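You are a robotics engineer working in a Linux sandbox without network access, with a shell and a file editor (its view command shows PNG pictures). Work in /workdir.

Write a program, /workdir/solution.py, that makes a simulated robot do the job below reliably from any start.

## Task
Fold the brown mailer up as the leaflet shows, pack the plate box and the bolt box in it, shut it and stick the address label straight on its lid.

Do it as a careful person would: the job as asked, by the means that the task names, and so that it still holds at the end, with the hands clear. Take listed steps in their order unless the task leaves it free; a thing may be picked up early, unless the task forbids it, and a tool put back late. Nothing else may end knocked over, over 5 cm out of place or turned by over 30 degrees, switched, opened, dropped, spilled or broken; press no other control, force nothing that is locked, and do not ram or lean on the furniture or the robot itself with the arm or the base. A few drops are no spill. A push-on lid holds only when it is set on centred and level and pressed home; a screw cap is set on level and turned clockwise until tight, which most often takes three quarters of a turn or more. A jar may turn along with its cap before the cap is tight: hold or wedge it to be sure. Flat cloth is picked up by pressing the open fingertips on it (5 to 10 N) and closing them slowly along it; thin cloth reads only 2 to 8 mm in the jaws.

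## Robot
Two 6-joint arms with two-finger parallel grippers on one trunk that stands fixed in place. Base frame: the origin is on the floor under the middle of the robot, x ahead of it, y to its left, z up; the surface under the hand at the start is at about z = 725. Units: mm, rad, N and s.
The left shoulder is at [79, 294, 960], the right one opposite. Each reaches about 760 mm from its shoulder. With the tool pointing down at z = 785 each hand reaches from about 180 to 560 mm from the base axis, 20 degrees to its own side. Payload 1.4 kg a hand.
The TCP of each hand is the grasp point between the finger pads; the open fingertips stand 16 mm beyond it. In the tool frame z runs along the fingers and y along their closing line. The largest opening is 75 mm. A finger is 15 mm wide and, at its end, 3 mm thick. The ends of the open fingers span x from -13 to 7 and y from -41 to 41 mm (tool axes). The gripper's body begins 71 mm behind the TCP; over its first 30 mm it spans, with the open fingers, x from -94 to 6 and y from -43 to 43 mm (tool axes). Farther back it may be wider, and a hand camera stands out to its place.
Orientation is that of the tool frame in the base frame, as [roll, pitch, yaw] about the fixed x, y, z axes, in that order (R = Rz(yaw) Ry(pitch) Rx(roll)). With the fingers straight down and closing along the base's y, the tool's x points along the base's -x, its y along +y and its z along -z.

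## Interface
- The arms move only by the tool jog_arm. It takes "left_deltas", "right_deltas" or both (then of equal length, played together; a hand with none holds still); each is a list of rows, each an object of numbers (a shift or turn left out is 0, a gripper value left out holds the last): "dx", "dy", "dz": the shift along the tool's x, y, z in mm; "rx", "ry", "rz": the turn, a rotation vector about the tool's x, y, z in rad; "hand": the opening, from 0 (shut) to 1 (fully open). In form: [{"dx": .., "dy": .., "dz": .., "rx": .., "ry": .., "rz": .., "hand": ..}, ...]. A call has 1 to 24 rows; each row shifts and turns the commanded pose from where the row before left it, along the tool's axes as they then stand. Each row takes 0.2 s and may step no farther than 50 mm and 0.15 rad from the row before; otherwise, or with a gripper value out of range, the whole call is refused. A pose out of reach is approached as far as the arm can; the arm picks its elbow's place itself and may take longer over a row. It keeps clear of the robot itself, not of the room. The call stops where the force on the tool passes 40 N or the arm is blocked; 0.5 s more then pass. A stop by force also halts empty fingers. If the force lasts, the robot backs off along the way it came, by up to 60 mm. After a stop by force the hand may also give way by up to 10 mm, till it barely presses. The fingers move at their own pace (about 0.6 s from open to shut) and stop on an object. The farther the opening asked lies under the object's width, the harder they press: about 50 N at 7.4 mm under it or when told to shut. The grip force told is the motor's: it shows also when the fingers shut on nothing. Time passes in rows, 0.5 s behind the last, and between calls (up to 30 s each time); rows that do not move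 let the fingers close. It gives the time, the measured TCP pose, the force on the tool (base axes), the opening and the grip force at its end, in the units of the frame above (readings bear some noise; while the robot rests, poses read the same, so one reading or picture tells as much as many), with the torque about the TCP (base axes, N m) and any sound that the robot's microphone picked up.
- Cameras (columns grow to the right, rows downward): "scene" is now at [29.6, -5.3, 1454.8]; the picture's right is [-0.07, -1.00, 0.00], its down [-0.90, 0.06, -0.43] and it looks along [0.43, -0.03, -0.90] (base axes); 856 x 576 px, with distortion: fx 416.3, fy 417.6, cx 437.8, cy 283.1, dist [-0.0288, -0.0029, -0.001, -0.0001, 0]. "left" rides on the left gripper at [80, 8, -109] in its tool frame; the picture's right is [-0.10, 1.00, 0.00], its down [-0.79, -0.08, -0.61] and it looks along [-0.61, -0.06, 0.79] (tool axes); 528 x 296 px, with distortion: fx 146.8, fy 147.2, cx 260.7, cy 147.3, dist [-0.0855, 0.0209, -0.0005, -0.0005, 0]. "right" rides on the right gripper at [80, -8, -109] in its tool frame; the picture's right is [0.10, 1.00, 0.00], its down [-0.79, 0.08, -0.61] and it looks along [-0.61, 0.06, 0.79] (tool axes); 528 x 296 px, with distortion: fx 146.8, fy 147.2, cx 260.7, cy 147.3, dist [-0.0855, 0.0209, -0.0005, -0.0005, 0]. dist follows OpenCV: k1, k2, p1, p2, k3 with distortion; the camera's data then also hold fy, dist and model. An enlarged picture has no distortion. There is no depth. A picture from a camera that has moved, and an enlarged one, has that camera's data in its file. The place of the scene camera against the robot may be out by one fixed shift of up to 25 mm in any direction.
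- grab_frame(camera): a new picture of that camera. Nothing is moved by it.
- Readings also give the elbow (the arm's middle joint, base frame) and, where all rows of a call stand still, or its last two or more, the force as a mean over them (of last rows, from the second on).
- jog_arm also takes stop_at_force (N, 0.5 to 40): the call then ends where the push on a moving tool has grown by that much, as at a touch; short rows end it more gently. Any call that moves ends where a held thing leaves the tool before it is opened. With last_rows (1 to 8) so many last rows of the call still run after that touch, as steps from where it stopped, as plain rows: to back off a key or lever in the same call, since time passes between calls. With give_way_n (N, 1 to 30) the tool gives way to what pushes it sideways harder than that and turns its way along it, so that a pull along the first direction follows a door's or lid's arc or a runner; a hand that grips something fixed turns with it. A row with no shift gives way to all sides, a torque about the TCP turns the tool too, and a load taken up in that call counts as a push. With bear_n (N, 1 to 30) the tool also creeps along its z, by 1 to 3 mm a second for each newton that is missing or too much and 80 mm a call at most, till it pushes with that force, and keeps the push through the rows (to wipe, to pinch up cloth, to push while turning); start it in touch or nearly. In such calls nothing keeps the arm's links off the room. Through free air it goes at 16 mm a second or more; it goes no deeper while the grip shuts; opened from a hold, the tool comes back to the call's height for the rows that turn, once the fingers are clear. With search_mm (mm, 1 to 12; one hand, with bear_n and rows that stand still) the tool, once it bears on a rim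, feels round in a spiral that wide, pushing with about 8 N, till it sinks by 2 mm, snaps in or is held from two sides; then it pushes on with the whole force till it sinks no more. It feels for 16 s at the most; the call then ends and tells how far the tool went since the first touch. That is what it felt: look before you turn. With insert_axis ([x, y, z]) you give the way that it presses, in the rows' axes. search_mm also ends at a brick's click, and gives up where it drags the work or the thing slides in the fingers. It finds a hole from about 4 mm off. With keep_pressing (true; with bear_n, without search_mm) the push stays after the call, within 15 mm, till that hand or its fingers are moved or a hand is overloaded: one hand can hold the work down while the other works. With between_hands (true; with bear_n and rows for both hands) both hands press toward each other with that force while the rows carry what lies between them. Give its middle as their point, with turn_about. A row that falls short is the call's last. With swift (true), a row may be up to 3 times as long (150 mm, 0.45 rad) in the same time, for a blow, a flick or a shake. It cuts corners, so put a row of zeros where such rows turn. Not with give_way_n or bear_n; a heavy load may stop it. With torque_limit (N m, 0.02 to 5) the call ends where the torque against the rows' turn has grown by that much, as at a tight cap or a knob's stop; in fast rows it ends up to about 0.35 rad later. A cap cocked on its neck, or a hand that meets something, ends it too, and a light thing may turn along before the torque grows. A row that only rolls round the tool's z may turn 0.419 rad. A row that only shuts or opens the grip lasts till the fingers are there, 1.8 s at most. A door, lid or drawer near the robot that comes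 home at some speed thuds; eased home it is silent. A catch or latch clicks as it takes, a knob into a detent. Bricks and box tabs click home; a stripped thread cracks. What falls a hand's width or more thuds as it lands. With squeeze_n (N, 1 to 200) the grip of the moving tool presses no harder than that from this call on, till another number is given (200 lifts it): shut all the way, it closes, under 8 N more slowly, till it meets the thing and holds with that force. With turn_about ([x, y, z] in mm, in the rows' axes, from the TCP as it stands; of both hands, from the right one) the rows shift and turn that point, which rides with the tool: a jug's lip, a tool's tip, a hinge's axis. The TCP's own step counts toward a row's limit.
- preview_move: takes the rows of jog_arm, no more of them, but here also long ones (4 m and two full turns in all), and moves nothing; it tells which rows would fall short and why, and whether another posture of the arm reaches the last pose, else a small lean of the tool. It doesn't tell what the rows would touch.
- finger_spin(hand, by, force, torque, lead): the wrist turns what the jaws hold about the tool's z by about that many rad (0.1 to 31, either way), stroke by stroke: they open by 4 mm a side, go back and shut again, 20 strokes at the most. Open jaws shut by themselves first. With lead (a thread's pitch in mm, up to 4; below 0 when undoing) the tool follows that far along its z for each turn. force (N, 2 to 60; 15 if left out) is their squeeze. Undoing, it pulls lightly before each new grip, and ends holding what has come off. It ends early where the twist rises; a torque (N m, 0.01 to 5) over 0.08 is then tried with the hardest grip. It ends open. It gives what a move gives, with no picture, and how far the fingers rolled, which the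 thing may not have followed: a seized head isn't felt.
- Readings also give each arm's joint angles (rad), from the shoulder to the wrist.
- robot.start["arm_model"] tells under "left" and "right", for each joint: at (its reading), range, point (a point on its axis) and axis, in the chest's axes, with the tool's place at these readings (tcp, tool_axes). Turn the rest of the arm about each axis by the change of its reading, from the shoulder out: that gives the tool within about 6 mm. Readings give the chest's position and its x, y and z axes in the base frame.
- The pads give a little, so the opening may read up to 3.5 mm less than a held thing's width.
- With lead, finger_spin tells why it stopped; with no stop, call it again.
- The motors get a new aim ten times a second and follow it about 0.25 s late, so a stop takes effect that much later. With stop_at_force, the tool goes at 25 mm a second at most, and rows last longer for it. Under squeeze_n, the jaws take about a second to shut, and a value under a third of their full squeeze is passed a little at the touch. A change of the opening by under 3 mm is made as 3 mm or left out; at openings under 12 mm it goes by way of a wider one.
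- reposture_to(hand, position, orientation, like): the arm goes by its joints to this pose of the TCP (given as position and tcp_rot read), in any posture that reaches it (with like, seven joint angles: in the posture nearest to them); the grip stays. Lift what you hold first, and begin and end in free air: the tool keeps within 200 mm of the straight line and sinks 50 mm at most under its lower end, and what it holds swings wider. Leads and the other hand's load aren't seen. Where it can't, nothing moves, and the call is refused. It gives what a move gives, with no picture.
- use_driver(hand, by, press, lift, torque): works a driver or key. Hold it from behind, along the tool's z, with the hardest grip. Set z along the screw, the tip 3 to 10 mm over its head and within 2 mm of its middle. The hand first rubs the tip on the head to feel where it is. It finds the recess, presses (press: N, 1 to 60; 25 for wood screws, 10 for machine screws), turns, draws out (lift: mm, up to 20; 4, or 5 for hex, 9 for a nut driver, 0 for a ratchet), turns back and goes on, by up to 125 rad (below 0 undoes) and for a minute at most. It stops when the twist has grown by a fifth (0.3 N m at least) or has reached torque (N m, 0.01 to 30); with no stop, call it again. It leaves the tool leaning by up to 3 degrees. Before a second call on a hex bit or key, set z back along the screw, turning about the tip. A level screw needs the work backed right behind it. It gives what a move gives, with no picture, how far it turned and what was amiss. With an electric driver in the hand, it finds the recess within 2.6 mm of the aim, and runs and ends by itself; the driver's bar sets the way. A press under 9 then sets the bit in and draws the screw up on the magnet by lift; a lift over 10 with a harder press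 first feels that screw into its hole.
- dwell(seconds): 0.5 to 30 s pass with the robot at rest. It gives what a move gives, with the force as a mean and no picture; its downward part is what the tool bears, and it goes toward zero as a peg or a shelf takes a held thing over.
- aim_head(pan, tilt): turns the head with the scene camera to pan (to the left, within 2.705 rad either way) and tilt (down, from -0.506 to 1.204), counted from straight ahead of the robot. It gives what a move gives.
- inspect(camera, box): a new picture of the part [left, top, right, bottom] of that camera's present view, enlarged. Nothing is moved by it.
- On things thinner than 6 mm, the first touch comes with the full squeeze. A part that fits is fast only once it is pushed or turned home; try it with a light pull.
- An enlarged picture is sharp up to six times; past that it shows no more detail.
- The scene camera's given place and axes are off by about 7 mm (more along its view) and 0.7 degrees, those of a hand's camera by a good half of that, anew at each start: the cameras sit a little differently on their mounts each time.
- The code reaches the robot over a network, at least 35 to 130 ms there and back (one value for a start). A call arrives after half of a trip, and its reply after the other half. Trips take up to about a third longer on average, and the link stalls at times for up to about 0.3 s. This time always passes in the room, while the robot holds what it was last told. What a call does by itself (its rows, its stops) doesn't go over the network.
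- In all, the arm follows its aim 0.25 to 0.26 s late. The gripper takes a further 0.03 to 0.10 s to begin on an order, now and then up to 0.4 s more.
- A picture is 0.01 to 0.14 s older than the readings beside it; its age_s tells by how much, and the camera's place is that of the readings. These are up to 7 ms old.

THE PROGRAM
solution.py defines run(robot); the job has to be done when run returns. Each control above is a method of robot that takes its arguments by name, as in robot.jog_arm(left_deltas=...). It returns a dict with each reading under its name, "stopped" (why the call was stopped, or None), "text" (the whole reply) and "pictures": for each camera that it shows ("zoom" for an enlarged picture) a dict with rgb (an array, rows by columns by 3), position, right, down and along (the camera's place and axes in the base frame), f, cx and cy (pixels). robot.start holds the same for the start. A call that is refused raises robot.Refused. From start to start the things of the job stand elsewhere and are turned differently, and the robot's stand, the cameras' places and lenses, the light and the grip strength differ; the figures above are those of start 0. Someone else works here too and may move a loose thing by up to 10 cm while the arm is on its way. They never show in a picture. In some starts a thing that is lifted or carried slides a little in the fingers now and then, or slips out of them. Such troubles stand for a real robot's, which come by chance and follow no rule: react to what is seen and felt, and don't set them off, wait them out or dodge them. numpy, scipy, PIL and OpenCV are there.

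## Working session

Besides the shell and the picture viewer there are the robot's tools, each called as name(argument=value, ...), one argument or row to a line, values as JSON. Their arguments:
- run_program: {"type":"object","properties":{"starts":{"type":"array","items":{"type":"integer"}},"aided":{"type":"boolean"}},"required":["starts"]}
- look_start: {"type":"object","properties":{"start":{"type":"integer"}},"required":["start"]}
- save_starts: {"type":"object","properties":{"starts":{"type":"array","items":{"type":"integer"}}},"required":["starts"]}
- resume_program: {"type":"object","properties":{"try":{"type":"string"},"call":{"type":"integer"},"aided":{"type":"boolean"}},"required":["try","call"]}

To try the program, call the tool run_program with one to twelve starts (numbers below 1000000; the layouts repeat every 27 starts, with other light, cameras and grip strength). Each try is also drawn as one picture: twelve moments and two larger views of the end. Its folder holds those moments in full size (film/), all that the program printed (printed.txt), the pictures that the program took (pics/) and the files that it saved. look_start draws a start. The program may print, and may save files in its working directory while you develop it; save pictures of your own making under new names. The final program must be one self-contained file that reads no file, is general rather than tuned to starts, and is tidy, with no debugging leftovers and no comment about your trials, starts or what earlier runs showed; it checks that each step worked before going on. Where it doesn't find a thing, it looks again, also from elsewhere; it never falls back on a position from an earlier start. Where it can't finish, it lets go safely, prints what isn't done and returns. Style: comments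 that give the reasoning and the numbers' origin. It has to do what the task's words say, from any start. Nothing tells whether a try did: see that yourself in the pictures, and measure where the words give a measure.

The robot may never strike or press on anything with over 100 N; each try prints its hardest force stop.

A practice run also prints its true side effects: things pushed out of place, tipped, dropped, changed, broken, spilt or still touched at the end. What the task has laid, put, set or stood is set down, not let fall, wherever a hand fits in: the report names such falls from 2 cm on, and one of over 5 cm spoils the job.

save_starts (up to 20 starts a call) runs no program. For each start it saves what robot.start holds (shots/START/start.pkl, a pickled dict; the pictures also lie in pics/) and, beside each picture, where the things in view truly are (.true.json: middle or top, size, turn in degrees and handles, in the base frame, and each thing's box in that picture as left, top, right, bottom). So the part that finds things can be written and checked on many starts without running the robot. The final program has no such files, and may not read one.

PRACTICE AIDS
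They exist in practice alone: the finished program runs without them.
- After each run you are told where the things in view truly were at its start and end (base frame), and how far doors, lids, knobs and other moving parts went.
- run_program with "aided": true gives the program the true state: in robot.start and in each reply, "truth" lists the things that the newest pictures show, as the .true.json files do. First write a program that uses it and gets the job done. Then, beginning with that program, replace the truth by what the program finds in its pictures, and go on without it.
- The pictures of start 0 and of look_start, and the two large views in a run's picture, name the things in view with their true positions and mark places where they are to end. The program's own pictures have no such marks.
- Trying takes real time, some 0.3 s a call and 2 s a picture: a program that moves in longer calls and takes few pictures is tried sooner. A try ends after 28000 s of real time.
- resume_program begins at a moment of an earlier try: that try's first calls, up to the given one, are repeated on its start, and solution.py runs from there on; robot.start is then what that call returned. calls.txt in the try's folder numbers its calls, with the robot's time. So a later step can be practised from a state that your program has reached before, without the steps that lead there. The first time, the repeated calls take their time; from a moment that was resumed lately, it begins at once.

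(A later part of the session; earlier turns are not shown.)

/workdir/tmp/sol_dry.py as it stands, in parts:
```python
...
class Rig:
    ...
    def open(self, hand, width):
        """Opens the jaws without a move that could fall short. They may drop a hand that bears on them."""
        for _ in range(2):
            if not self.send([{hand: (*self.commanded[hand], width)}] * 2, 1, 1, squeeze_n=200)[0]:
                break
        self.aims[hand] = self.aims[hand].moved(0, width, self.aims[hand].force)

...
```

```bash
cd /workdir && cp -r src tmp/src_137 && ls src && wc -l src/*.py && cat runs/137_start57/log.txt | head -50 && ./S 137 | head -120
```

```text
a_base.py
b_mailer.py
c_rig.py
d_see.py
e_things.py
f_label.py
g_moves.py
m_job.py
n_place.py
o_fold.py
p_pack.py
q_shut.py
r_label.py
s_steps.py
z_run.py
   281 src/a_base.py
   108 src/b_mailer.py
   190 src/c_rig.py
   319 src/d_see.py
   136 src/e_things.py
    52 src/f_label.py
   246 src/g_moves.py
   247 src/m_job.py
   288 src/n_place.py
   294 src/o_fold.py
   229 src/p_pack.py
    58 src/q_shut.py
   134 src/r_label.py
   178 src/s_steps.py
    14 src/z_run.py
  2774 total
   travel left attempt 0 lack 0 ends [-118.  -68.] [-209.  -10.]
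   travel right attempt 0 lack 0 ends [-222.  -16.] [-209.  -10.]
   search 0.42 [323. -21. 725.] 141
   search 0.14 [349. -34. 725.] 136
   search 0.17 [328. -24. 725.] 140
   search 0.10 [351. -30. 725.] 136
CRASH GiveUp('the mailer is not to be seen') run:2979 persist:2655 get_ready:2679 find_mailer:1414
END real 15s cpu 3s sim 6s calls 11
137_start54 | SNAP 23 1684s done: Lwing=89 back=91 front=89 lid=91 tuck=89 | [436.0, 70.0, 726.0] yaw -72 tilt 0 | addre [ 8 -5 63] -1.0 t2 ; END real 2403s cpu 184s sim 1684s calls 853
137_start57 | CRASH GiveUp('the mailer is not to be seen') run:2979 persist:2655 get_ready:2679 find_mailer:1414 ; END real 15s cpu 3s sim 6s calls 11
137_start58 | B@1880s:there is no room ; R:1945s left wing folded in ; SNAP 24 2404s done: Lwing=89 back=91 front=89 lid=91 tuck=89 | [453.0, 128.0, 726.0] yaw -65 tilt 0 | addre [ 5 -5 63] 0.0 t2 ; END real 3319s cpu 229s sim 2404s calls 1169
137_start64 | R:310s front wall stand ; B@940s:stopped in row 4 (left hand): the arm was blocked; the comma ; R:997s right side wall locked ; SNAP 26 1612s done: Lwing=89 Rwing=89 front=89 lid=91 tuck=89 | [428.0, -39.0, 726.0] yaw -69 tilt 0 | addre [ 2 -8 63] -1.0 t2 ; END real 2287s cpu 168s sim 1612s calls 857
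137_start65 | R:462s front wall stand ; R:1152s front wall stand ; R:1616s front wall has sunk ; B@1898s:the finger is held back ; R:1932s right side wall locked ; B@1932s:the finger is held back ; R:1976s right side wall locked ; B@1976s:the finger is held back ; R:2020s right side wall locked ; B@2020s:the finger is held back ; R:2064s right side wall locked ; B@2064s:the finger is held back ; CRASH GiveUp('the right side wall is not locked') run:2979 persist:2655 <lambda>:2978 fold_side:2731 ensure:2639 ; SNAP 24 2110s crash: Lwing=12 Rinner=13 Rwing=-2 | [425.0, 23.0, 726.0] yaw -106 tilt 0 | plate [-428 -90 9] -54.0 t0 | bolt [-399 73 8] 19.0 t0 | addre [ 97 140 74] -8.0 t1 ; END real 2631s cpu 181s sim 2110s calls 1052
137_start66 | SNAP 23 1648s done: Lwing=89 back=91 front=89 lid=91 tuck=89 | [451.0, 53.0, 726.0] yaw -73 tilt 0 | addre [ 6 -6 63] -3.0 t2 ; END real 2322s cpu 187s sim 1648s calls 815
137_start69 | B@1558s:the mailer is out of reach ; B@1558s:the mailer is out of reach ; B@1558s:the mailer is out of reach ; B@1558s:the mailer is out of reach ; B@1558s:the mailer is out of reach ; B@1558s:the mailer is out of reach ; B@1558s:the mailer is out of reach ; B@1558s:the mailer is out of reach ; B@1558s:the mailer is out of reach ; SNAP 23 1721s done: Lwing=89 Rwing=89 front=89 lid=91 tuck=89 | [416.0, 23.0, 726.0] yaw -81 tilt 0 | addre [11 -3 63] 0.0 t2 ; END real 2466s cpu 219s sim 1721s calls 824
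137_start70 | B@1615s:the label does not peel ; R:1641s label on the lid ; SNAP 26 1765s done: Lwing=89 back=91 front=89 lid=91 tuck=89 | [484.0, 104.0, 726.0] yaw -66 tilt 0 | addre [ 4 4 63] 3.0 t2 ; END real 2448s cpu 186s sim 1765s calls 891
137_start71 | B@1496s:the label does not peel ; R:1523s label on the lid ; R:1588s label on the lid ; SNAP 26 1714s done: Lwing=89 Rwing=89 front=89 lid=91 tuck=89 | [425.0, 52.0, 726.0] yaw -76 tilt 0 | addre [ 1 -1 63] 1.0 t2 ; END real 2393s cpu 184s sim 1714s calls 875
137_start72 | R:641s front wall stand ; SNAP 25 2006s done: Lwing=89 back=91 front=89 lid=91 tuck=89 | [433.0, 87.0, 726.0] yaw -69 tilt 0 | addre [-1 4 63] -1.0 t2 ; END real 2712s cpu 211s sim 2006s calls 1029
137_start76 | SNAP 23 1649s done: Lwing=89 back=91 front=89 lid=91 tuck=89 | [441.0, 58.0, 726.0] yaw -69 tilt 0 | addre [ 6 -1 63] 1.0 t2 ; END real 2291s cpu 187s sim 1649s calls 796
137_start78 | B@1078s:the mailer is not where it was ; R:1177s bolt box packed ; SNAP 23 1598s done: Lwing=89 back=91 front=89 lid=91 tuck=89 | [414.0, 57.0, 726.0] yaw -53 tilt 0 | addre [ 7 -5 63] 0.0 t2 ; END real 2276s cpu 178s sim 1598s calls 778
```

```bash
cd /workdir && ls runs/137_start57 runs/137_start57/pics && cat src/m_job.py
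```

```text
runs/137_start57:
calls.txt
film
film.png
log.txt
pics
printed.txt
solution.py
verbose.txt

runs/137_start57/pics:
000_left.json
000_left.png
000_right.json
000_right.png
000_scene.json
000_scene.png
005_scene.json
005_scene.png
007_scene.json
007_scene.png
009_scene.json
009_scene.png
011_scene.json
011_scene.png
012_scene.json
012_scene.png


# ---------------------------------------------------------------- the job

# Where fingertips may stand on the card: x from, to, y from, to.
BASE = (-100, 100, -58, 58)
LID = ("lid", "tuck", "left wing", "right wing")
FLAPS = {"left": (-168, -110, -58, 58), "right": (110, 168, -58, 58)}


# A thing in a hand: the thing as a block in the tool's frame, the aim that puts it back, and how it is to be laid.
Carried = namedtuple("Carried", "hand held origin manner")


def stack(aims):
    return np.array([a.tcp for a in aims]), np.array([a.R for a in aims])


def together(*works):
    return {hand: sum((work.get(hand, []) for work in works), []) for hand in HANDS if any(hand in work for work in works)}


def apart(a, b):
    """How far two frames differ (mm), with a degree as the 2 mm that it makes at the box's corners."""
    return np.linalg.norm(a.origin - b.origin) + 2 * abs(wrap(a.yaw - b.yaw))


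def sweep(name, low, high, step=20):
    return [{name: angle} for angle in np.arange(low, high + 1, step)]


class Job:
    def __init__(self, robot):
        self.robot, self.rig = robot, Rig(robot)
        self.table, self.edge = 725.0, 0.0
        self.mailer, self.angles = None, dict.fromkeys(CREASES, np.float64(0))
        self.blocks, self.things = {}, {}
        self.holding, self.carried, self.locked, self.packed, self.tried = None, None, set(), set(), []
        self.random = np.random.default_rng(1)
        self.scene, self.scene_error = robot.start["pictures"]["scene"], (np.eye(3), np.zeros(3))

    # ------------------------------------------------------------ looking

    def view(self, camera, points=None, hidden_by=None):
        """A new picture; with `points` an enlarged one of the part that shows them."""
        rig = self.rig
        error = self.scene_error if camera == "scene" else rig.camera_error(camera, rig.read(camera))
        balls = [rig.balls(h, rig.here(h)) for h in HANDS]
        balls = np.vstack([b[0] for b in balls]), np.concatenate([b[1] for b in balls])
        if points is None:
            picture = self.robot.grab_frame(camera=camera)["pictures"][camera]
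            self.scene = picture if camera == "scene" else self.scene
        else:
            whole = View(self.scene, balls, error)
            pixels = whole.project(points)
            low, high = np.maximum(pixels.min(0) - 20, 0), np.minimum(pixels.max(0) + 20, whole.size - 1)
            picture = self.robot.inspect(camera=camera, box=[int(v) for v in (*low, *high)])["pictures"]["zoom"]
        return View(picture, balls, error, hidden_by)

    def search(self, view):
        """Searches the whole view for the mailer, first within 60 degrees of its last turn; a shut box only
        there, as it looks the same either way round. Gives its place and the share of its outline that shows."""
        turns = [] if self.mailer is None else [self.mailer.yaw + np.arange(-60, 61, 4)]
        best = None, -1
        for yaws in turns + [range(-180, 180, 4)] * int(self.bent("lid") < 45):
            card = Card(locate_card(view, self.angles, self.table, yaws), self.angles)
            card, found, _ = fit_card([view], card, {"place": (15, 4), "camera": (3, 0.3), "back": 3}, (8, 6, 4, 3, 3))
            self.note(f"search {share(found):.2f} {card.frame.origin} {card.frame.yaw:.0f}")
            best = max(best, (card.frame, share(found)), key=lambda option: option[1])
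            if best[1] > 0.5:
                break
        return best

    def find_mailer(self):
        """Searches with the hands out of the way, and with the head turned otherwise if that is not enough."""
        for pan, tilt in ((0.08, 1.05), (0.08, 0.9), (-0.3, 1.05), (0.45, 1.05)):
            self.robot.aim_head(pan=pan, tilt=tilt)
            frame, matched = self.search(self.view("scene"))
            if matched > 0.5:
                self.mailer = frame
                return
        raise GiveUp("the mailer is not to be seen")

    def approach(self, hand, aim):
        """Takes the hand to an aim in the mailer's frame. A mailer that no hand holds may be moved meanwhile."""
        self.travel(hand, aim.placed(self.mailer))
        if self.holding or self.dry:
            return
        view = self.view("scene")
        here = share(fit_card([view], Card(self.mailer, self.angles), {"place": (1.5, 0.5)}, (3, 3))[1])
        self.note(f"approach {here:.2f}")
        if here < 0.6:
            frame, there = self.search(view)
            moved = there > here + 0.1 and apart(frame, self.mailer) > 8
            self.mailer = frame if moved else self.mailer
            if moved or here < 0.3:
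                raise Blocked("the mailer is not where it was")

    def look(self, *doubts, place=(6, 2)):
        """Measures the mailer anew. Each doubt is a list of shapes that some creases may have by now;
        `place` says how far (mm, degrees) it may have moved. Gives the share of its outline that was found."""
        region = self.mailer(np.vstack([card_points({**self.angles, **shape}) for shapes in ([{}], *doubts) for shape in shapes]))
        view = self.view("scene", np.vstack([region + 20 * way for way in np.r_[np.eye(3), -np.eye(3)][[0, 1, 3, 4]]]))
        slack = {"place": place, "camera": (0.7, 0.1), **{name: 2.5 for name in CREASES if name not in locked_shape(self.locked)}}
        card, found, _ = fit_card([view], Card(self.mailer, self.angles), slack, (40, 30, 20, 12, 8, 5, 4, 4))
        for shapes in doubts:
            card = likeliest(view, card, shapes)
        if doubts:
            card, found, _ = fit_card([view], card, {**slack, "place": (3, 1)}, (8, 5, 4, 4))
        self.note(f"look share {share(found):.2f} moved {self.mailer.local(card.frame.origin)[:2]} {card.frame.yaw - self.mailer.yaw:.1f}")
        self.shown(view, card, doubts)
        self.mailer, self.angles = card.frame, {**card.angles, **locked_shape(self.locked)}
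        return share(found)

    def shown(self, view, card, doubts):
        pass

    def viewpoints(self, hand, count):
        """Poses over the blank whose pictures show much of its outline, with the wrist as varied as can be."""
        random, tree, outline = self.random, self.obstacles(), self.mailer(card_points({}))
        options = []
        while len(options) < 150:
            R = pointing(random.uniform(-180, 180), random.uniform(0, 55), random.uniform(-180, 180))
            aim = Aim(self.mailer(random.uniform(-200, 200), random.uniform(-130, 250), random.uniform(60, 140)), R, 0)
            # The hand's camera sits 80 mm out and 109 mm back, and looks 38 degrees across the fingers.
            sight = unit(outline - aim.tcp - R @ vec(80, 0, -109)) @ R
            shown = (np.abs(sight @ vec(0.79, 0, 0.61)) < 0.85 * (sight @ vec(-0.61, 0, 0.79))) & (sight[:, 0] > -0.85)
            if shown.mean() > 0.55 and self.reach(hand, [aim]) > 0.2 and self.clearance(hand, [aim], tree)[0] > 50:
                options.append(aim)
        joints = self.rig.arms[hand].solve(*stack(options))[0]
        chosen = [int(np.argmax([a.point[2] - 200 * a.R[2, 2] for a in options]))]
        while len(chosen) < count:
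            chosen.append(np.linalg.norm(joints[:, None] - joints[chosen], axis=2).min(1).argmax())
        return [options[chosen[0]]] + [options[i] for i in sorted(chosen[1:], key=lambda i: joints[i, 5])]

    def touch_spot(self, hand):
        """Where the hand reaches the blank best; if it hardly does, a spot on the bare table near it."""
        spots = [(x, 0, CARD) for x in range(-200, 201, 25)] + [(x, y, CARD) for x in (-70, 0, 70) for y in range(-90, 271, 30)]
        spots += [(x, y, 0) for x in range(-450, 451, 50) for y in range(-350, 551, 50)]
        aims = [Aim(self.mailer(*spot), pointing(0, 0, 180), 0) for spot in spots]
        bare = np.array([spot[2] == 0 for spot in spots])
        room = np.minimum(100 * self.rig.margin(hand, *stack(aims)), [aim.point[0] - self.edge - 15 for aim in aims])
        free = np.minimum(self.clearance(hand, aims, self.obstacles(), table=False), self.obstacles().query([aim.point for aim in aims])[0] - 25)
        return aims[np.where(bare, np.minimum(np.minimum(room, free + 10), 20) - np.linalg.norm(spots, axis=1) / 100, room).argmax()]

    def calibrate(self):
        """Lets each hand look at the flat blank and touch it. Tells whether the blank lay still meanwhile."""
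        calibration, first = Calibration(self.rig, self.mailer), self.mailer
        for hand in HANDS:
            count = 0
            for aim in self.viewpoints(hand, 8):
                self.travel(hand, aim)
                self.rig.wait(0.5)
                view = self.view(hand)
                _, found, covariance = fit_card([view], Card(self.mailer, {}), {"camera": (15, 5)}, (25, 25, 16, 12, 8, 5, 4, 3, 3))
                if share(found) > 0.65:
                    misses = calibration.add_view(hand, view, covariance[-6:, -6:])
                    self.mailer, count = calibration.frame(), count + 1
            if count < 5:
                return False
            # Pictures leave some doubt how far the camera is behind the fingertips; a touch settles it.
            spot = self.touch_spot(hand)
            self.travel(hand, spot.moved(25 * UP))
            self.rig.touch(hand, spot)
            misses = calibration.add_touch(hand, spot.point[2])
            self.mailer = calibration.frame()
            self.let_go(hand)
            self.park()
        if apart(self.search(self.view("scene"))[0], first) > 5:
            return False
        view = self.view("scene", self.mailer(card_points({})))
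        found = fit_card([view], Card(self.mailer, {}), {"camera": (15, 1)}, (40, 30, 16, 12, 8, 5, 4, 3, 3))[1]
        self.scene_error = view.error()
        self.note(f"calibrated misses {misses * 10} scene {share(found):.2f} {view.eye - view.told[0]} {calibration.found * 10}")
        return True

    # ------------------------------------------------------------ getting about

    def obstacles(self, card=True):
        clouds = list(self.things.values()) + ([self.mailer(card_points(self.angles))] if card and self.mailer is not None else [])
        return cKDTree(np.vstack(clouds + [np.zeros(3)]))

    def clearance(self, hand, aims, tree, table=True):
        """For each aim the arm's least distance from things, table, robot and other arm."""
        opening = self.rig.opening(hand) if aims[-1].opening is None else aims[-1].opening
        centres, radii = balls = arm_balls(self.rig.arms[hand], *stack(aims), opening)
        free = np.minimum(tree.query(centres)[0] - 3, centres[..., 2] - self.table + 20 * (not table)) - radii
        return np.minimum(free.min(-1), gap(balls, self.rig.balls(OTHER[hand])) - 15)

    def reach(self, hand, aims):
        return self.rig.margin(hand, *stack(aims)).min()

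    def room(self, hand, aims, names):
        """How much room (mm) aims in the mailer's frame leave to things and to the named panels.
        The distance from the arm's limits counts too, with 100 mm for a radian."""
        arm, aims = self.rig.arms[hand], [a.placed(self.mailer) for a in aims]
        tree = cKDTree(np.vstack([self.mailer(card_points(self.angles, names)), *self.things.values()]))
        commands = map(np.array, zip(*[arm.command(a) for a in aims]))
        balls = [arm_balls(arm, a.tcp, a.R, a.opening) for a in aims]
        free = min((tree.query(centres)[0] - radii).min() for centres, radii in balls)
        return min(free, 100 * self.reach(hand, aims), 100 * self.rig.margin(hand, *commands).min())

    def home(self, hand, aside=400):
        return Aim(vec(300, -SIDE[hand] * aside, self.table + 230), pointing(0, 10, 180), self.rig.aims[hand].opening)

    def park(self, aside=400):
        """Takes the hands that hold nothing to the sides, where they hide nothing."""
        for hand in HANDS:
            if hand != self.holding:
                self.travel(hand, self.home(hand, aside))

    def travel(self, hand, goal):
        """Takes a hand that is clear of everything to `goal`. Where something is in the way, three
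        waypoints (near the start, halfway, near the goal) are shifted at random till it is passed."""
        rig, random = self.rig, np.random.default_rng(0)
        if np.linalg.norm(goal.point - rig.aims[hand].point) < 1 and np.allclose(goal.R, rig.aims[hand].R):
            return
        tree = self.obstacles()
        start = Aim(rig.aims[hand].point, rig.aims[hand].R, goal.opening, at=rig.aims[hand].at)
        direct = rig.glide(hand, start, goal)
        anchors = start, direct[(len(direct) - 1) // 2], goal
        # Wanted are 20 mm of room, and 0.06 rad to the joints' limits; less will do near an end that has less.
        wants = lambda path: np.c_[20 - self.clearance(hand, path, tree), 300 * (0.06 - rig.margin(hand, *stack(path)))]
        first, last = wants([start, goal]) + 1

        def rate(shifts):
            stops = [start] + [a.moved(shift) for a, shift in zip(anchors, shifts) if shift.any()] + [goal]
            path = [a for one, two in zip(stops, stops[1:]) for a in rig.glide(hand, one, two)]
            gone = np.arange(len(path))[:, None] * (1.5, 5)
            lack = np.maximum(wants(path) - np.maximum(np.maximum(first - gone, last - gone[::-1]), 0), 0).sum(1)
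            return lack.sum() + 3 * lack.max() + 0.01 * np.abs(shifts).sum(), lack.max(), shifts, path
        best = rate(np.zeros((3, 3)))
        for attempt in range(400):
            if best[1] < 0.5 + attempt / 100:
                break
            change = random.normal((0, 0, 0.5), 1, (3, 3)) * random.choice((10, 30, 60)) * (random.random((3, 1)) < 0.6)
            best = min(best, rate(best[2] * (random.random() > 0.1) + change), key=lambda option: option[0])
        self.note(f"travel {hand} attempt {attempt} lack {best[1]:.0f} ends {first} {last}")
        rig.go({hand: best[3]}, step=45, swing=0.145)
        # In free air a hand whose command is known comes within 4 mm of its aim.
        if hand in rig.adrift or np.linalg.norm(rig.tip(hand, goal.at) - goal.point) > 8:
            self.note(f"reset {hand}")
            rig.reset(hand)
            rig.go({hand: goal})

    def note(self, *text):
        pass
```

```bash
cd /workdir && cat src/d_see.py
```

```text
# ---------------------------------------------------------------- pictures

class View:
    """A picture with its camera. `balls` are the parts of the robot that may hide things in it, as may `card`."""

    def __init__(self, picture, balls, error=(np.eye(3), np.zeros(3)), card=None):
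        rgb = cv2.GaussianBlur(picture["rgb"].astype(np.float32), (0, 0), 0.7)
        total = rgb.sum(-1) + 30
        # Card differs from table and robot by its warm hue, in shadows too; its faces differ by light.
        self.rgb, self.warm, self.light = rgb, (rgb[..., 0] - rgb[..., 2]) / total, np.log(total)
        self.size = vec(rgb.shape[1], rgb.shape[0])
        u, _, v = np.linalg.svd(np.column_stack([picture[k] for k in ("right", "down", "along")]))
        self.told = np.array(picture["position"], float), u @ v
        self.eye, self.R, self.balls = error[0] @ self.told[0] + error[1], error[0] @ self.told[1], balls
        self.focal, self.centre = vec(picture["f"], picture.get("fy", picture["f"])), vec(picture["cx"], picture["cy"])
        self.dist = np.array(picture.get("dist", np.zeros(5)), float)
        self.card = card

    def project(self, points):
        p = (points - self.eye) @ self.R
        x, y = np.moveaxis(p[..., :2] / np.maximum(p[..., 2:], 1e-3), -1, 0)
        k1, k2, p1, p2, k3 = self.dist
        r2 = x * x + y * y
        g = 1 + np.minimum(r2, 6) * (k1 + np.minimum(r2, 6) * k2)
        bent = np.stack([x * g + 2 * p1 * x * y + p2 * (r2 + 2 * x * x), y * g + p1 * (r2 + 2 * y * y) + 2 * p2 * x * y], -1)
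        return np.clip(self.centre + self.focal * bent, -9999, 9999)

    def rays(self, pixels):
        seen = (np.asarray(pixels, float).reshape(-1, 1, 2) - self.centre) / self.focal
        flat = cv2.undistortPointsIter(seen, np.eye(3), self.dist, None, None, (3, 30, 1e-6)).reshape(-1, 2)
        return unit(np.c_[flat, np.ones(len(flat))] @ self.R.T)

    def on_level(self, pixels, z):
        rays = self.rays(pixels)
        return self.eye + rays * ((z - self.eye[2]) / rays[:, 2:])

    def sample(self, image, pixels):
        """The image's values at pixels of shape (rows, columns, 2)."""
        return cv2.remap(image, pixels.astype(np.float32), None, cv2.INTER_LINEAR, borderMode=cv2.BORDER_REPLICATE)

    def shows(self, points, margin=4):
        """Which points lie in the picture, with no part of the robot before them."""
        if len(points) > 8000:
            return np.concatenate([self.shows(part, margin) for part in np.array_split(points, len(points) // 4000)])
        pixels, sight = self.project(points), points - self.eye
        inside = ((pixels > 4) & (pixels < self.size - 5)).all(-1) & (sight @ self.R[:, 2] > 15)
        centres, radii = self.balls[0] - self.eye, self.balls[1] + margin
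        far = np.linalg.norm(centres, axis=1) > radii + 12      # the camera's own housing hides nothing
        centres, radii, length = centres[far], radii[far], np.linalg.norm(sight, axis=-1)[:, None]
        along = np.clip(sight @ centres.T / length, 0, length)
        squared = (centres ** 2).sum(1) - 2 * along * (sight @ centres.T / length) + along ** 2
        if self.card is not None:
            inside &= self.card.cast(self.eye, unit(sight)).min(1) > length[:, 0] - 5
        return inside & (squared > radii ** 2).all(1)

    def move(self, shift, rotation):
        self.eye, self.R = self.eye + shift, turn(rotation) @ self.R

    def error(self):
        """The rigid motion from where the camera was said to be to where it is now taken to be."""
        Q = self.R @ self.told[1].T
        return Q, self.eye - Q @ self.told[0]

    def gradient(self, points, normals):
        """How the points' pictures move along the picture's `normals` per mm in space."""
        steps = self.project(points[:, None] + 0.1 * np.eye(3)) - self.project(points)[:, None]
        return (steps * normals[:, None]).sum(-1) / 0.1

    def profiles(self, image, pixels, normals, reach):
        """The image's slope across edges, from `reach` pixels inside to as many outside."""
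        across = np.arange(-reach - 1, reach + 2)[:, None] * normals[:, None]
        along = normals[:, None, ::-1] * (1, -1)
        values = sum(self.sample(image, pixels[:, None] + across + k * along) for k in (-1.5, 0, 1.5)) / 3
        return values[:, 2:] - values[:, :-2]


def peaks(strength, reach):
    """The place (pixels from the middle) and height of the best peak in each row, near ones preferred."""
    offsets = np.arange(-reach, reach + 1)
    top = np.zeros_like(strength)
    top[:, 1:-1] = strength[:, 1:-1] * (strength[:, 1:-1] >= np.maximum(strength[:, :-2], strength[:, 2:]))
    best = np.clip((np.minimum(top, 4) * np.exp(-0.7 * (offsets / reach) ** 2)).argmax(1), 1, 2 * reach - 1)
    a, b, c = (strength[np.arange(len(best)), best + k] for k in (-1, 0, 1))
    return offsets[best] + np.clip(0.5 * (c - a) / np.maximum(2 * b - a - c, 1e-6), -1, 1), top[np.arange(len(best)), best]


# ---------------------------------------------------------------- seeing the mailer

NAMES = list(PANELS)
CREASES = NAMES[1:]


def _outlines(pitch=5):
    """Points along every panel's outline: panel, place, outward direction; and the panels as a map."""
    rows, chart = [], np.zeros((len(NAMES), 900, 1000), np.uint8)
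    for i, name in enumerate(NAMES):
        outline = np.array(PANELS[name][3], float)
        cv2.fillPoly(chart[i], [np.round((outline + (250, 135)) * 2).astype(np.int32)], 1)
        sense = np.sign(cv2.contourArea(outline.astype(np.float32), True))
        for a, b in zip(outline, np.roll(outline, -1, 0)):
            count = int(np.linalg.norm(b - a) / pitch) + 1
            out = sense * unit(b - a)[::-1] * (1, -1)
            rows += [(i, *(a + (b - a) * (k + 0.5) / count), 0, *out, 0) for k in range(count)]
    rows = np.array(rows)
    return rows[:, 0].astype(int), rows[:, 1:4], rows[:, 4:], chart


RIM_PANEL, RIM_POINT, RIM_OUT, CHART = _outlines()
# CARRIES[i, j]: turning crease j moves panel i.
CARRIES = np.zeros((len(NAMES), len(NAMES)), bool)
for _i, _name in enumerate(NAMES[1:], 1):
    CARRIES[_i] = CARRIES[NAMES.index(PANELS[_name][0])] | (np.arange(len(NAMES)) == _i)


class Card:
    """The mailer in a given place and shape, as a camera would see it."""

    def __init__(self, frame, angles):
        poses = panel_poses(angles)
        self.frame, self.angles = frame, angles
        self.R = np.array([frame.R @ poses[name][0] for name in NAMES])
        self.t = np.array([frame(poses[name][1]) for name in NAMES])

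    def cast(self, eye, rays):
        """Distances along the rays to every panel (inf for a miss), as rays by panels."""
        origin = np.einsum("pji,pj->pi", self.R, eye - self.t)
        way = np.einsum("pji,nj->npi", self.R, rays)
        distance = -origin[:, 2] / (way[..., 2] + 1e-12)
        cell = np.clip((origin[:, :2] + way[..., :2] * distance[..., None] + (250, 135)) * 2 + 0.5, 0, (999, 899)).astype(int)
        hit = CHART[np.arange(len(NAMES)), cell[..., 1], cell[..., 0]] * (distance > 0)
        return np.where(hit, distance, np.inf)

    def rim(self, view):
        """The outline points that show as edges: their numbers, places, pixels and outward normals
        in the picture, and whether other card lies behind them."""
        R = self.R[RIM_PANEL]
        points = np.einsum("nij,nj->ni", R, RIM_POINT) + self.t[RIM_PANEL]
        out, face = np.einsum("nij,nj->ni", R, RIM_OUT), R[..., 2]
        rays = unit(points - view.eye)
        aside = unit(np.cross(rays, np.cross(face, out)) + 1e-9)
        aside *= np.sign((aside * out).sum(1, keepdims=True))
        # Of the card's two faces, the one that reaches farther out makes the outline.
        points = points + CARD / 2 * np.sign((aside * face).sum(1, keepdims=True)) * face
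        length = np.linalg.norm(points - view.eye, axis=1)
        keep = np.flatnonzero(view.shows(points) & (np.abs((rays * face).sum(1)) > 0.08))
        points, aside, length, panel = points[keep], aside[keep], length[keep], RIM_PANEL[keep]
        inside = self.cast(view.eye, unit(points - 2.5 * aside - view.eye))
        inside[np.arange(len(keep)), panel] = np.inf
        outside = self.cast(view.eye, unit(points + 3 * aside - view.eye))
        behind, depth = outside.argmin(1), outside.min(1)
        flush = (np.abs(depth - length) < 12) & (np.abs((self.R[behind, :, 2] * face[keep]).sum(1)) > 0.9)
        good = (inside.min(1) > length - 5) & (depth > length - 8) & ~flush & ((behind != panel) | np.isinf(depth))
        keep, points, aside = keep[good], points[good], aside[good]
        pixels = view.project(points)
        along = unit(view.project(points + np.cross(face, out)[keep]) - pixels + 1e-9)
        normals = along[:, ::-1] * (1, -1)
        normals *= np.sign(((view.project(points + aside) - pixels) * normals).sum(1, keepdims=True))
        return keep, points, pixels, normals, np.isfinite(depth[good])

    def edges(self, view, reach):
        """The rim, and for each of its points how edge-like the picture is along its normal (1: just so)."""
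        keep, points, pixels, normals, on_card = self.rim(view)
        if not len(keep):
            return keep, points, normals, np.zeros((0, 2 * reach + 1))
        # Across a card's edge the hue falls by about 0.08 within two pixels, the light changes by 10 % or more.
        hue = -view.profiles(view.warm, pixels, normals, reach) / 0.025
        light = np.abs(view.profiles(view.light, pixels, normals, reach)) / 0.05
        return keep, points, normals, np.where(on_card[:, None], np.minimum(light, 2 + 0.1 * light), hue)

    def motion(self, keep, points):
        """How the points move with x, y, yaw and each crease angle (mm per mm or degree)."""
        axis = np.array([self.R[i] @ vec(PANELS[n][2][1], -PANELS[n][2][0], 0) for i, n in enumerate(CREASES, 1)])
        pivot = np.array([self.R[i] @ vec(*PANELS[n][1], 0) + self.t[i] for i, n in enumerate(CREASES, 1)])
        folds = np.cross(axis, points[:, None] - pivot) * CARRIES[RIM_PANEL[keep], 1:, None]
        spin = np.cross(UP, points - self.frame.origin)[:, None]
        return np.concatenate([np.tile(np.eye(3)[:2], (len(keep), 1, 1)), np.radians(spin), np.radians(folds)], 1)


def fit_card(views, card, slack, reaches=(16, 12, 8, 5, 4, 3, 3)):
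    """Fits place and shape of the card, and the cameras' poses, to the edges in the views.
    `slack` gives how uncertain each is: "place" and "camera" as (mm, degrees), creases in degrees.
    Returns the card, for each point of its outline whether it was found, and the remaining covariance."""
    mm, deg = slack.get("place", (0, 0))
    prior = [mm, mm, deg] + [slack.get(name, 0) for name in CREASES]
    own = len(prior)
    prior = np.array(prior + list(np.repeat(slack.get("camera", (0, 0)), 3)) * len(views), float) + 1e-4
    moved = np.zeros(len(prior))
    for reach in reaches:
        rows, errors, found = [], [], []
        for i, view in enumerate(views):
            keep, points, normals, strength = card.edges(view, reach)
            offset, height = peaks(strength, reach)
            slope = view.gradient(points, normals)
            row = np.zeros((len(keep), len(prior)))
            row[:, :own] = (card.motion(keep, points) * slope[:, None]).sum(-1)
            row[:, own + 6 * i:own + 6 * i + 6] = np.c_[-slope, np.radians(np.cross(slope, points - view.eye))]
            # The outline is known to about 1 mm, and its picture to half a pixel.
            noise = np.hypot(0.5, np.linalg.norm(slope, axis=1))
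            rows.append((row / noise[:, None])[height > 1])
            errors.append((offset / noise)[height > 1])
            found.append((height > 1) & (np.abs(offset) < 1.5 * noise))
        rows, errors, step = np.vstack(rows), np.concatenate(errors), np.zeros(len(prior))
        for scale in np.linspace(max(reach / 2, 1), max(reach / 6, 0.8), 4):
            # Neighbouring points err together, so four of them count as one.
            weight = 0.25 / (1 + ((errors - rows @ step) / scale) ** 2) ** 2
            normal = (rows.T * weight) @ rows + np.diag(prior ** -2.0)
            step = np.linalg.solve(normal, (rows.T * weight) @ errors - moved / prior ** 2)
        moved += step
        frame = Frame(card.frame.origin + vec(*step[:2], 0), card.frame.yaw + step[2])
        card = Card(frame, {n: card.angles.get(n, 0.0) + d for n, d in zip(CREASES, step[3:])})
        for view, part in zip(views, step[own:].reshape(-1, 6)):
            view.move(part[:3], np.radians(part[3:]))
    return card, np.concatenate(found), np.linalg.inv(normal)


def share(found):
    """The share of an outline that was found; a short one counts for less."""
    return found.sum() / (len(found) + 10)


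def likeliest(view, card, shapes):
    """The card in that of the `shapes` (angles of the same creases) which explains the view best."""
    best, carried = (-np.inf,), CARRIES[:, [NAMES.index(name) for name in shapes[0]]].any(1)
    slack = {name: 8 if name in shapes[0] else 4 for name in np.array(NAMES)[carried]}
    for shape in [{}] + shapes:
        fitted, found, _ = fit_card([view], Card(card.frame, {**card.angles, **shape}), slack, (24, 14, 8, 4, 4))
        # A chance edge lies at about 0.4 of all places; the shape that was expected wins a draw.
        best = max(best, ((found - 0.5).sum() + 2 * (not shape), fitted), key=lambda b: b[0])
    return best[1]


class Map:
    """A view redrawn as if from straight above, for things at height z; rows run along x, columns along y."""

    LOW, HIGH = vec(140, -700), vec(900, 800)

    def __init__(self, view, z, cell):
        self.cell, self.z = cell, z
        x, y = np.meshgrid(*[np.arange(a, b, cell) for a, b in zip(self.LOW, self.HIGH)], indexing="ij")
        self.points = np.stack([x, y, 0 * x + z], -1)
        pixels = view.project(self.points)
        self.rgb, self.warm = view.sample(view.rgb, pixels), view.sample(view.warm, pixels)
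        self.seen = view.shows(self.points.reshape(-1, 3)).reshape(x.shape)
        # Most of this part before the robot is bare table, which gives the camera's colour cast.
        self.middle = self.seen & (x > 320) & (x < 680) & (np.abs(y) < 550)


def locate_card(view, angles, z, yaws):
    """Searches the whole table for the card in the given shape, by its brown outline."""
    chart = Map(view, z + CARD, 4)
    warm = chart.warm - np.percentile(chart.warm[chart.middle], 35)
    brown = (np.clip(warm / 0.03 - 2, -1, 1) * chart.seen * (warm < 0.25)).astype(np.float32)
    best, half = (-np.inf,), 100
    for yaw in yaws:
        points = Frame(vec(400, 0, z), yaw)(card_points(angles))
        shadow = view.on_level(view.project(points), z + CARD)[:, :2] - (400, 0)
        mask = np.zeros((2 * half + 1,) * 2, np.uint8)
        mask[tuple(np.clip(np.round(shadow / chart.cell).astype(int) + half, 0, 2 * half).T)] = 1
        mask = cv2.morphologyEx(mask, cv2.MORPH_CLOSE, np.ones((6, 6)))
        kernel = 2.0 * mask - cv2.dilate(mask, np.ones((13, 13)))
        score = cv2.filter2D(brown, -1, kernel.astype(np.float32), borderType=cv2.BORDER_CONSTANT) / np.abs(kernel).sum()
        cell = np.unravel_index(score.argmax(), score.shape)
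        if score[cell] > best[0]:
            best = score[cell], Frame(chart.points[cell] - CARD * UP, yaw)
    return best[1]


class Calibration:
    """Finds the errors of both arms' readings from hand pictures of the flat blank. The blank's own place
    is part of the answer, so that hands and scene camera end up in one frame."""

    def __init__(self, rig, frame):
        self.rig, self.first, self.shots = rig, frame, []
        self.slack = np.r_[Arm.SLACK, Arm.SLACK, 15, 15, 1]
        self.found = np.zeros(len(self.slack))

    def frame(self, found=None):
        x, y, yaw = (self.found if found is None else found)[-3:]
        return Frame(self.first.origin + vec(x, y, 0), self.first.yaw + yaw)

    def errors(self, hand, found):
        return found[:-3].reshape(2, -1)[HANDS.index(hand)]

    def add_view(self, hand, view, covariance):
        """Adds a hand picture whose pose has been fitted to the blank."""
        read, eye, R = self.rig.read(hand), self.frame().local(view.eye), self.frame().R.T @ view.R
        # Play in the joints adds about half a millimetre and a fifth of a degree to the picture's own doubt.
        white = np.linalg.inv(np.linalg.cholesky(covariance + np.diag(np.repeat((0.5, 0.2), 3) ** 2)))

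        def miss(found):
            (Q, t), frame = self.rig.camera_error(hand, read, self.errors(hand, found)), self.frame(found)
            return white @ np.r_[frame(eye) - Q @ view.told[0] - t, np.degrees(rotvec(frame.R @ R @ (Q @ view.told[1]).T))]
        return self.add(miss)

    def add_touch(self, hand, height):
        """Adds that the hand's fingertips now stand at this height."""
        read = self.rig.read(hand)

        def miss(found):
            p, R = self.rig.arms[hand].true(*read, self.errors(hand, found))
            return vec(((p + R @ TIP)[2] - height) / 0.5)
        return self.add(miss)

    def add(self, miss):
        """Takes in a function that gives a measurement's misses in standard deviations."""
        here = miss(self.found)
        self.shots.append((miss, np.array([miss(self.found + 0.01 * d) - here for d in np.diag(self.slack)]).T / 0.01))
        slopes = np.vstack([slope for _, slope in self.shots])
        for scale in (50, 10, 6, 6):
            misses = [miss(self.found) for miss, _ in self.shots]
            weight = np.concatenate([0 * m + 1 / (1 + m @ m / scale ** 2) for m in misses])
            step = np.linalg.solve((slopes.T * weight) @ slopes + np.eye(len(self.slack)),
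                                   (slopes.T * weight) @ np.concatenate(misses) + self.found / self.slack)
            self.found = self.found - step * self.slack
        for hand in HANDS:
            self.rig.arms[hand].errors = self.errors(hand, self.found)
        return np.array([np.linalg.norm(m) for m in misses])
```

```bash
cd /workdir && python3 -c "
from PIL import Image
ims=[Image.open(f'runs/137_start57/pics/{n}_scene.png') for n in ('000','005','007','011')]
W,H=ims[0].size
o=Image.new('RGB',(2*W,2*H))
for i,m in enumerate(ims): o.paste(m,((i%2)*W,(i//2)*H))
o.save('tmp/v.png')"; cat runs/137_start57/calls.txt
```

```text
1 2.8 s jog_arm
2 5.8 s jog_arm
3 7.0 s aim_head
4 7.1 s grab_frame
5 8.9 s aim_head
6 9.0 s grab_frame
7 10.9 s aim_head
8 11.0 s grab_frame
9 13.2 s aim_head
10 13.2 s grab_frame
11 13.9 s grab_frame
```

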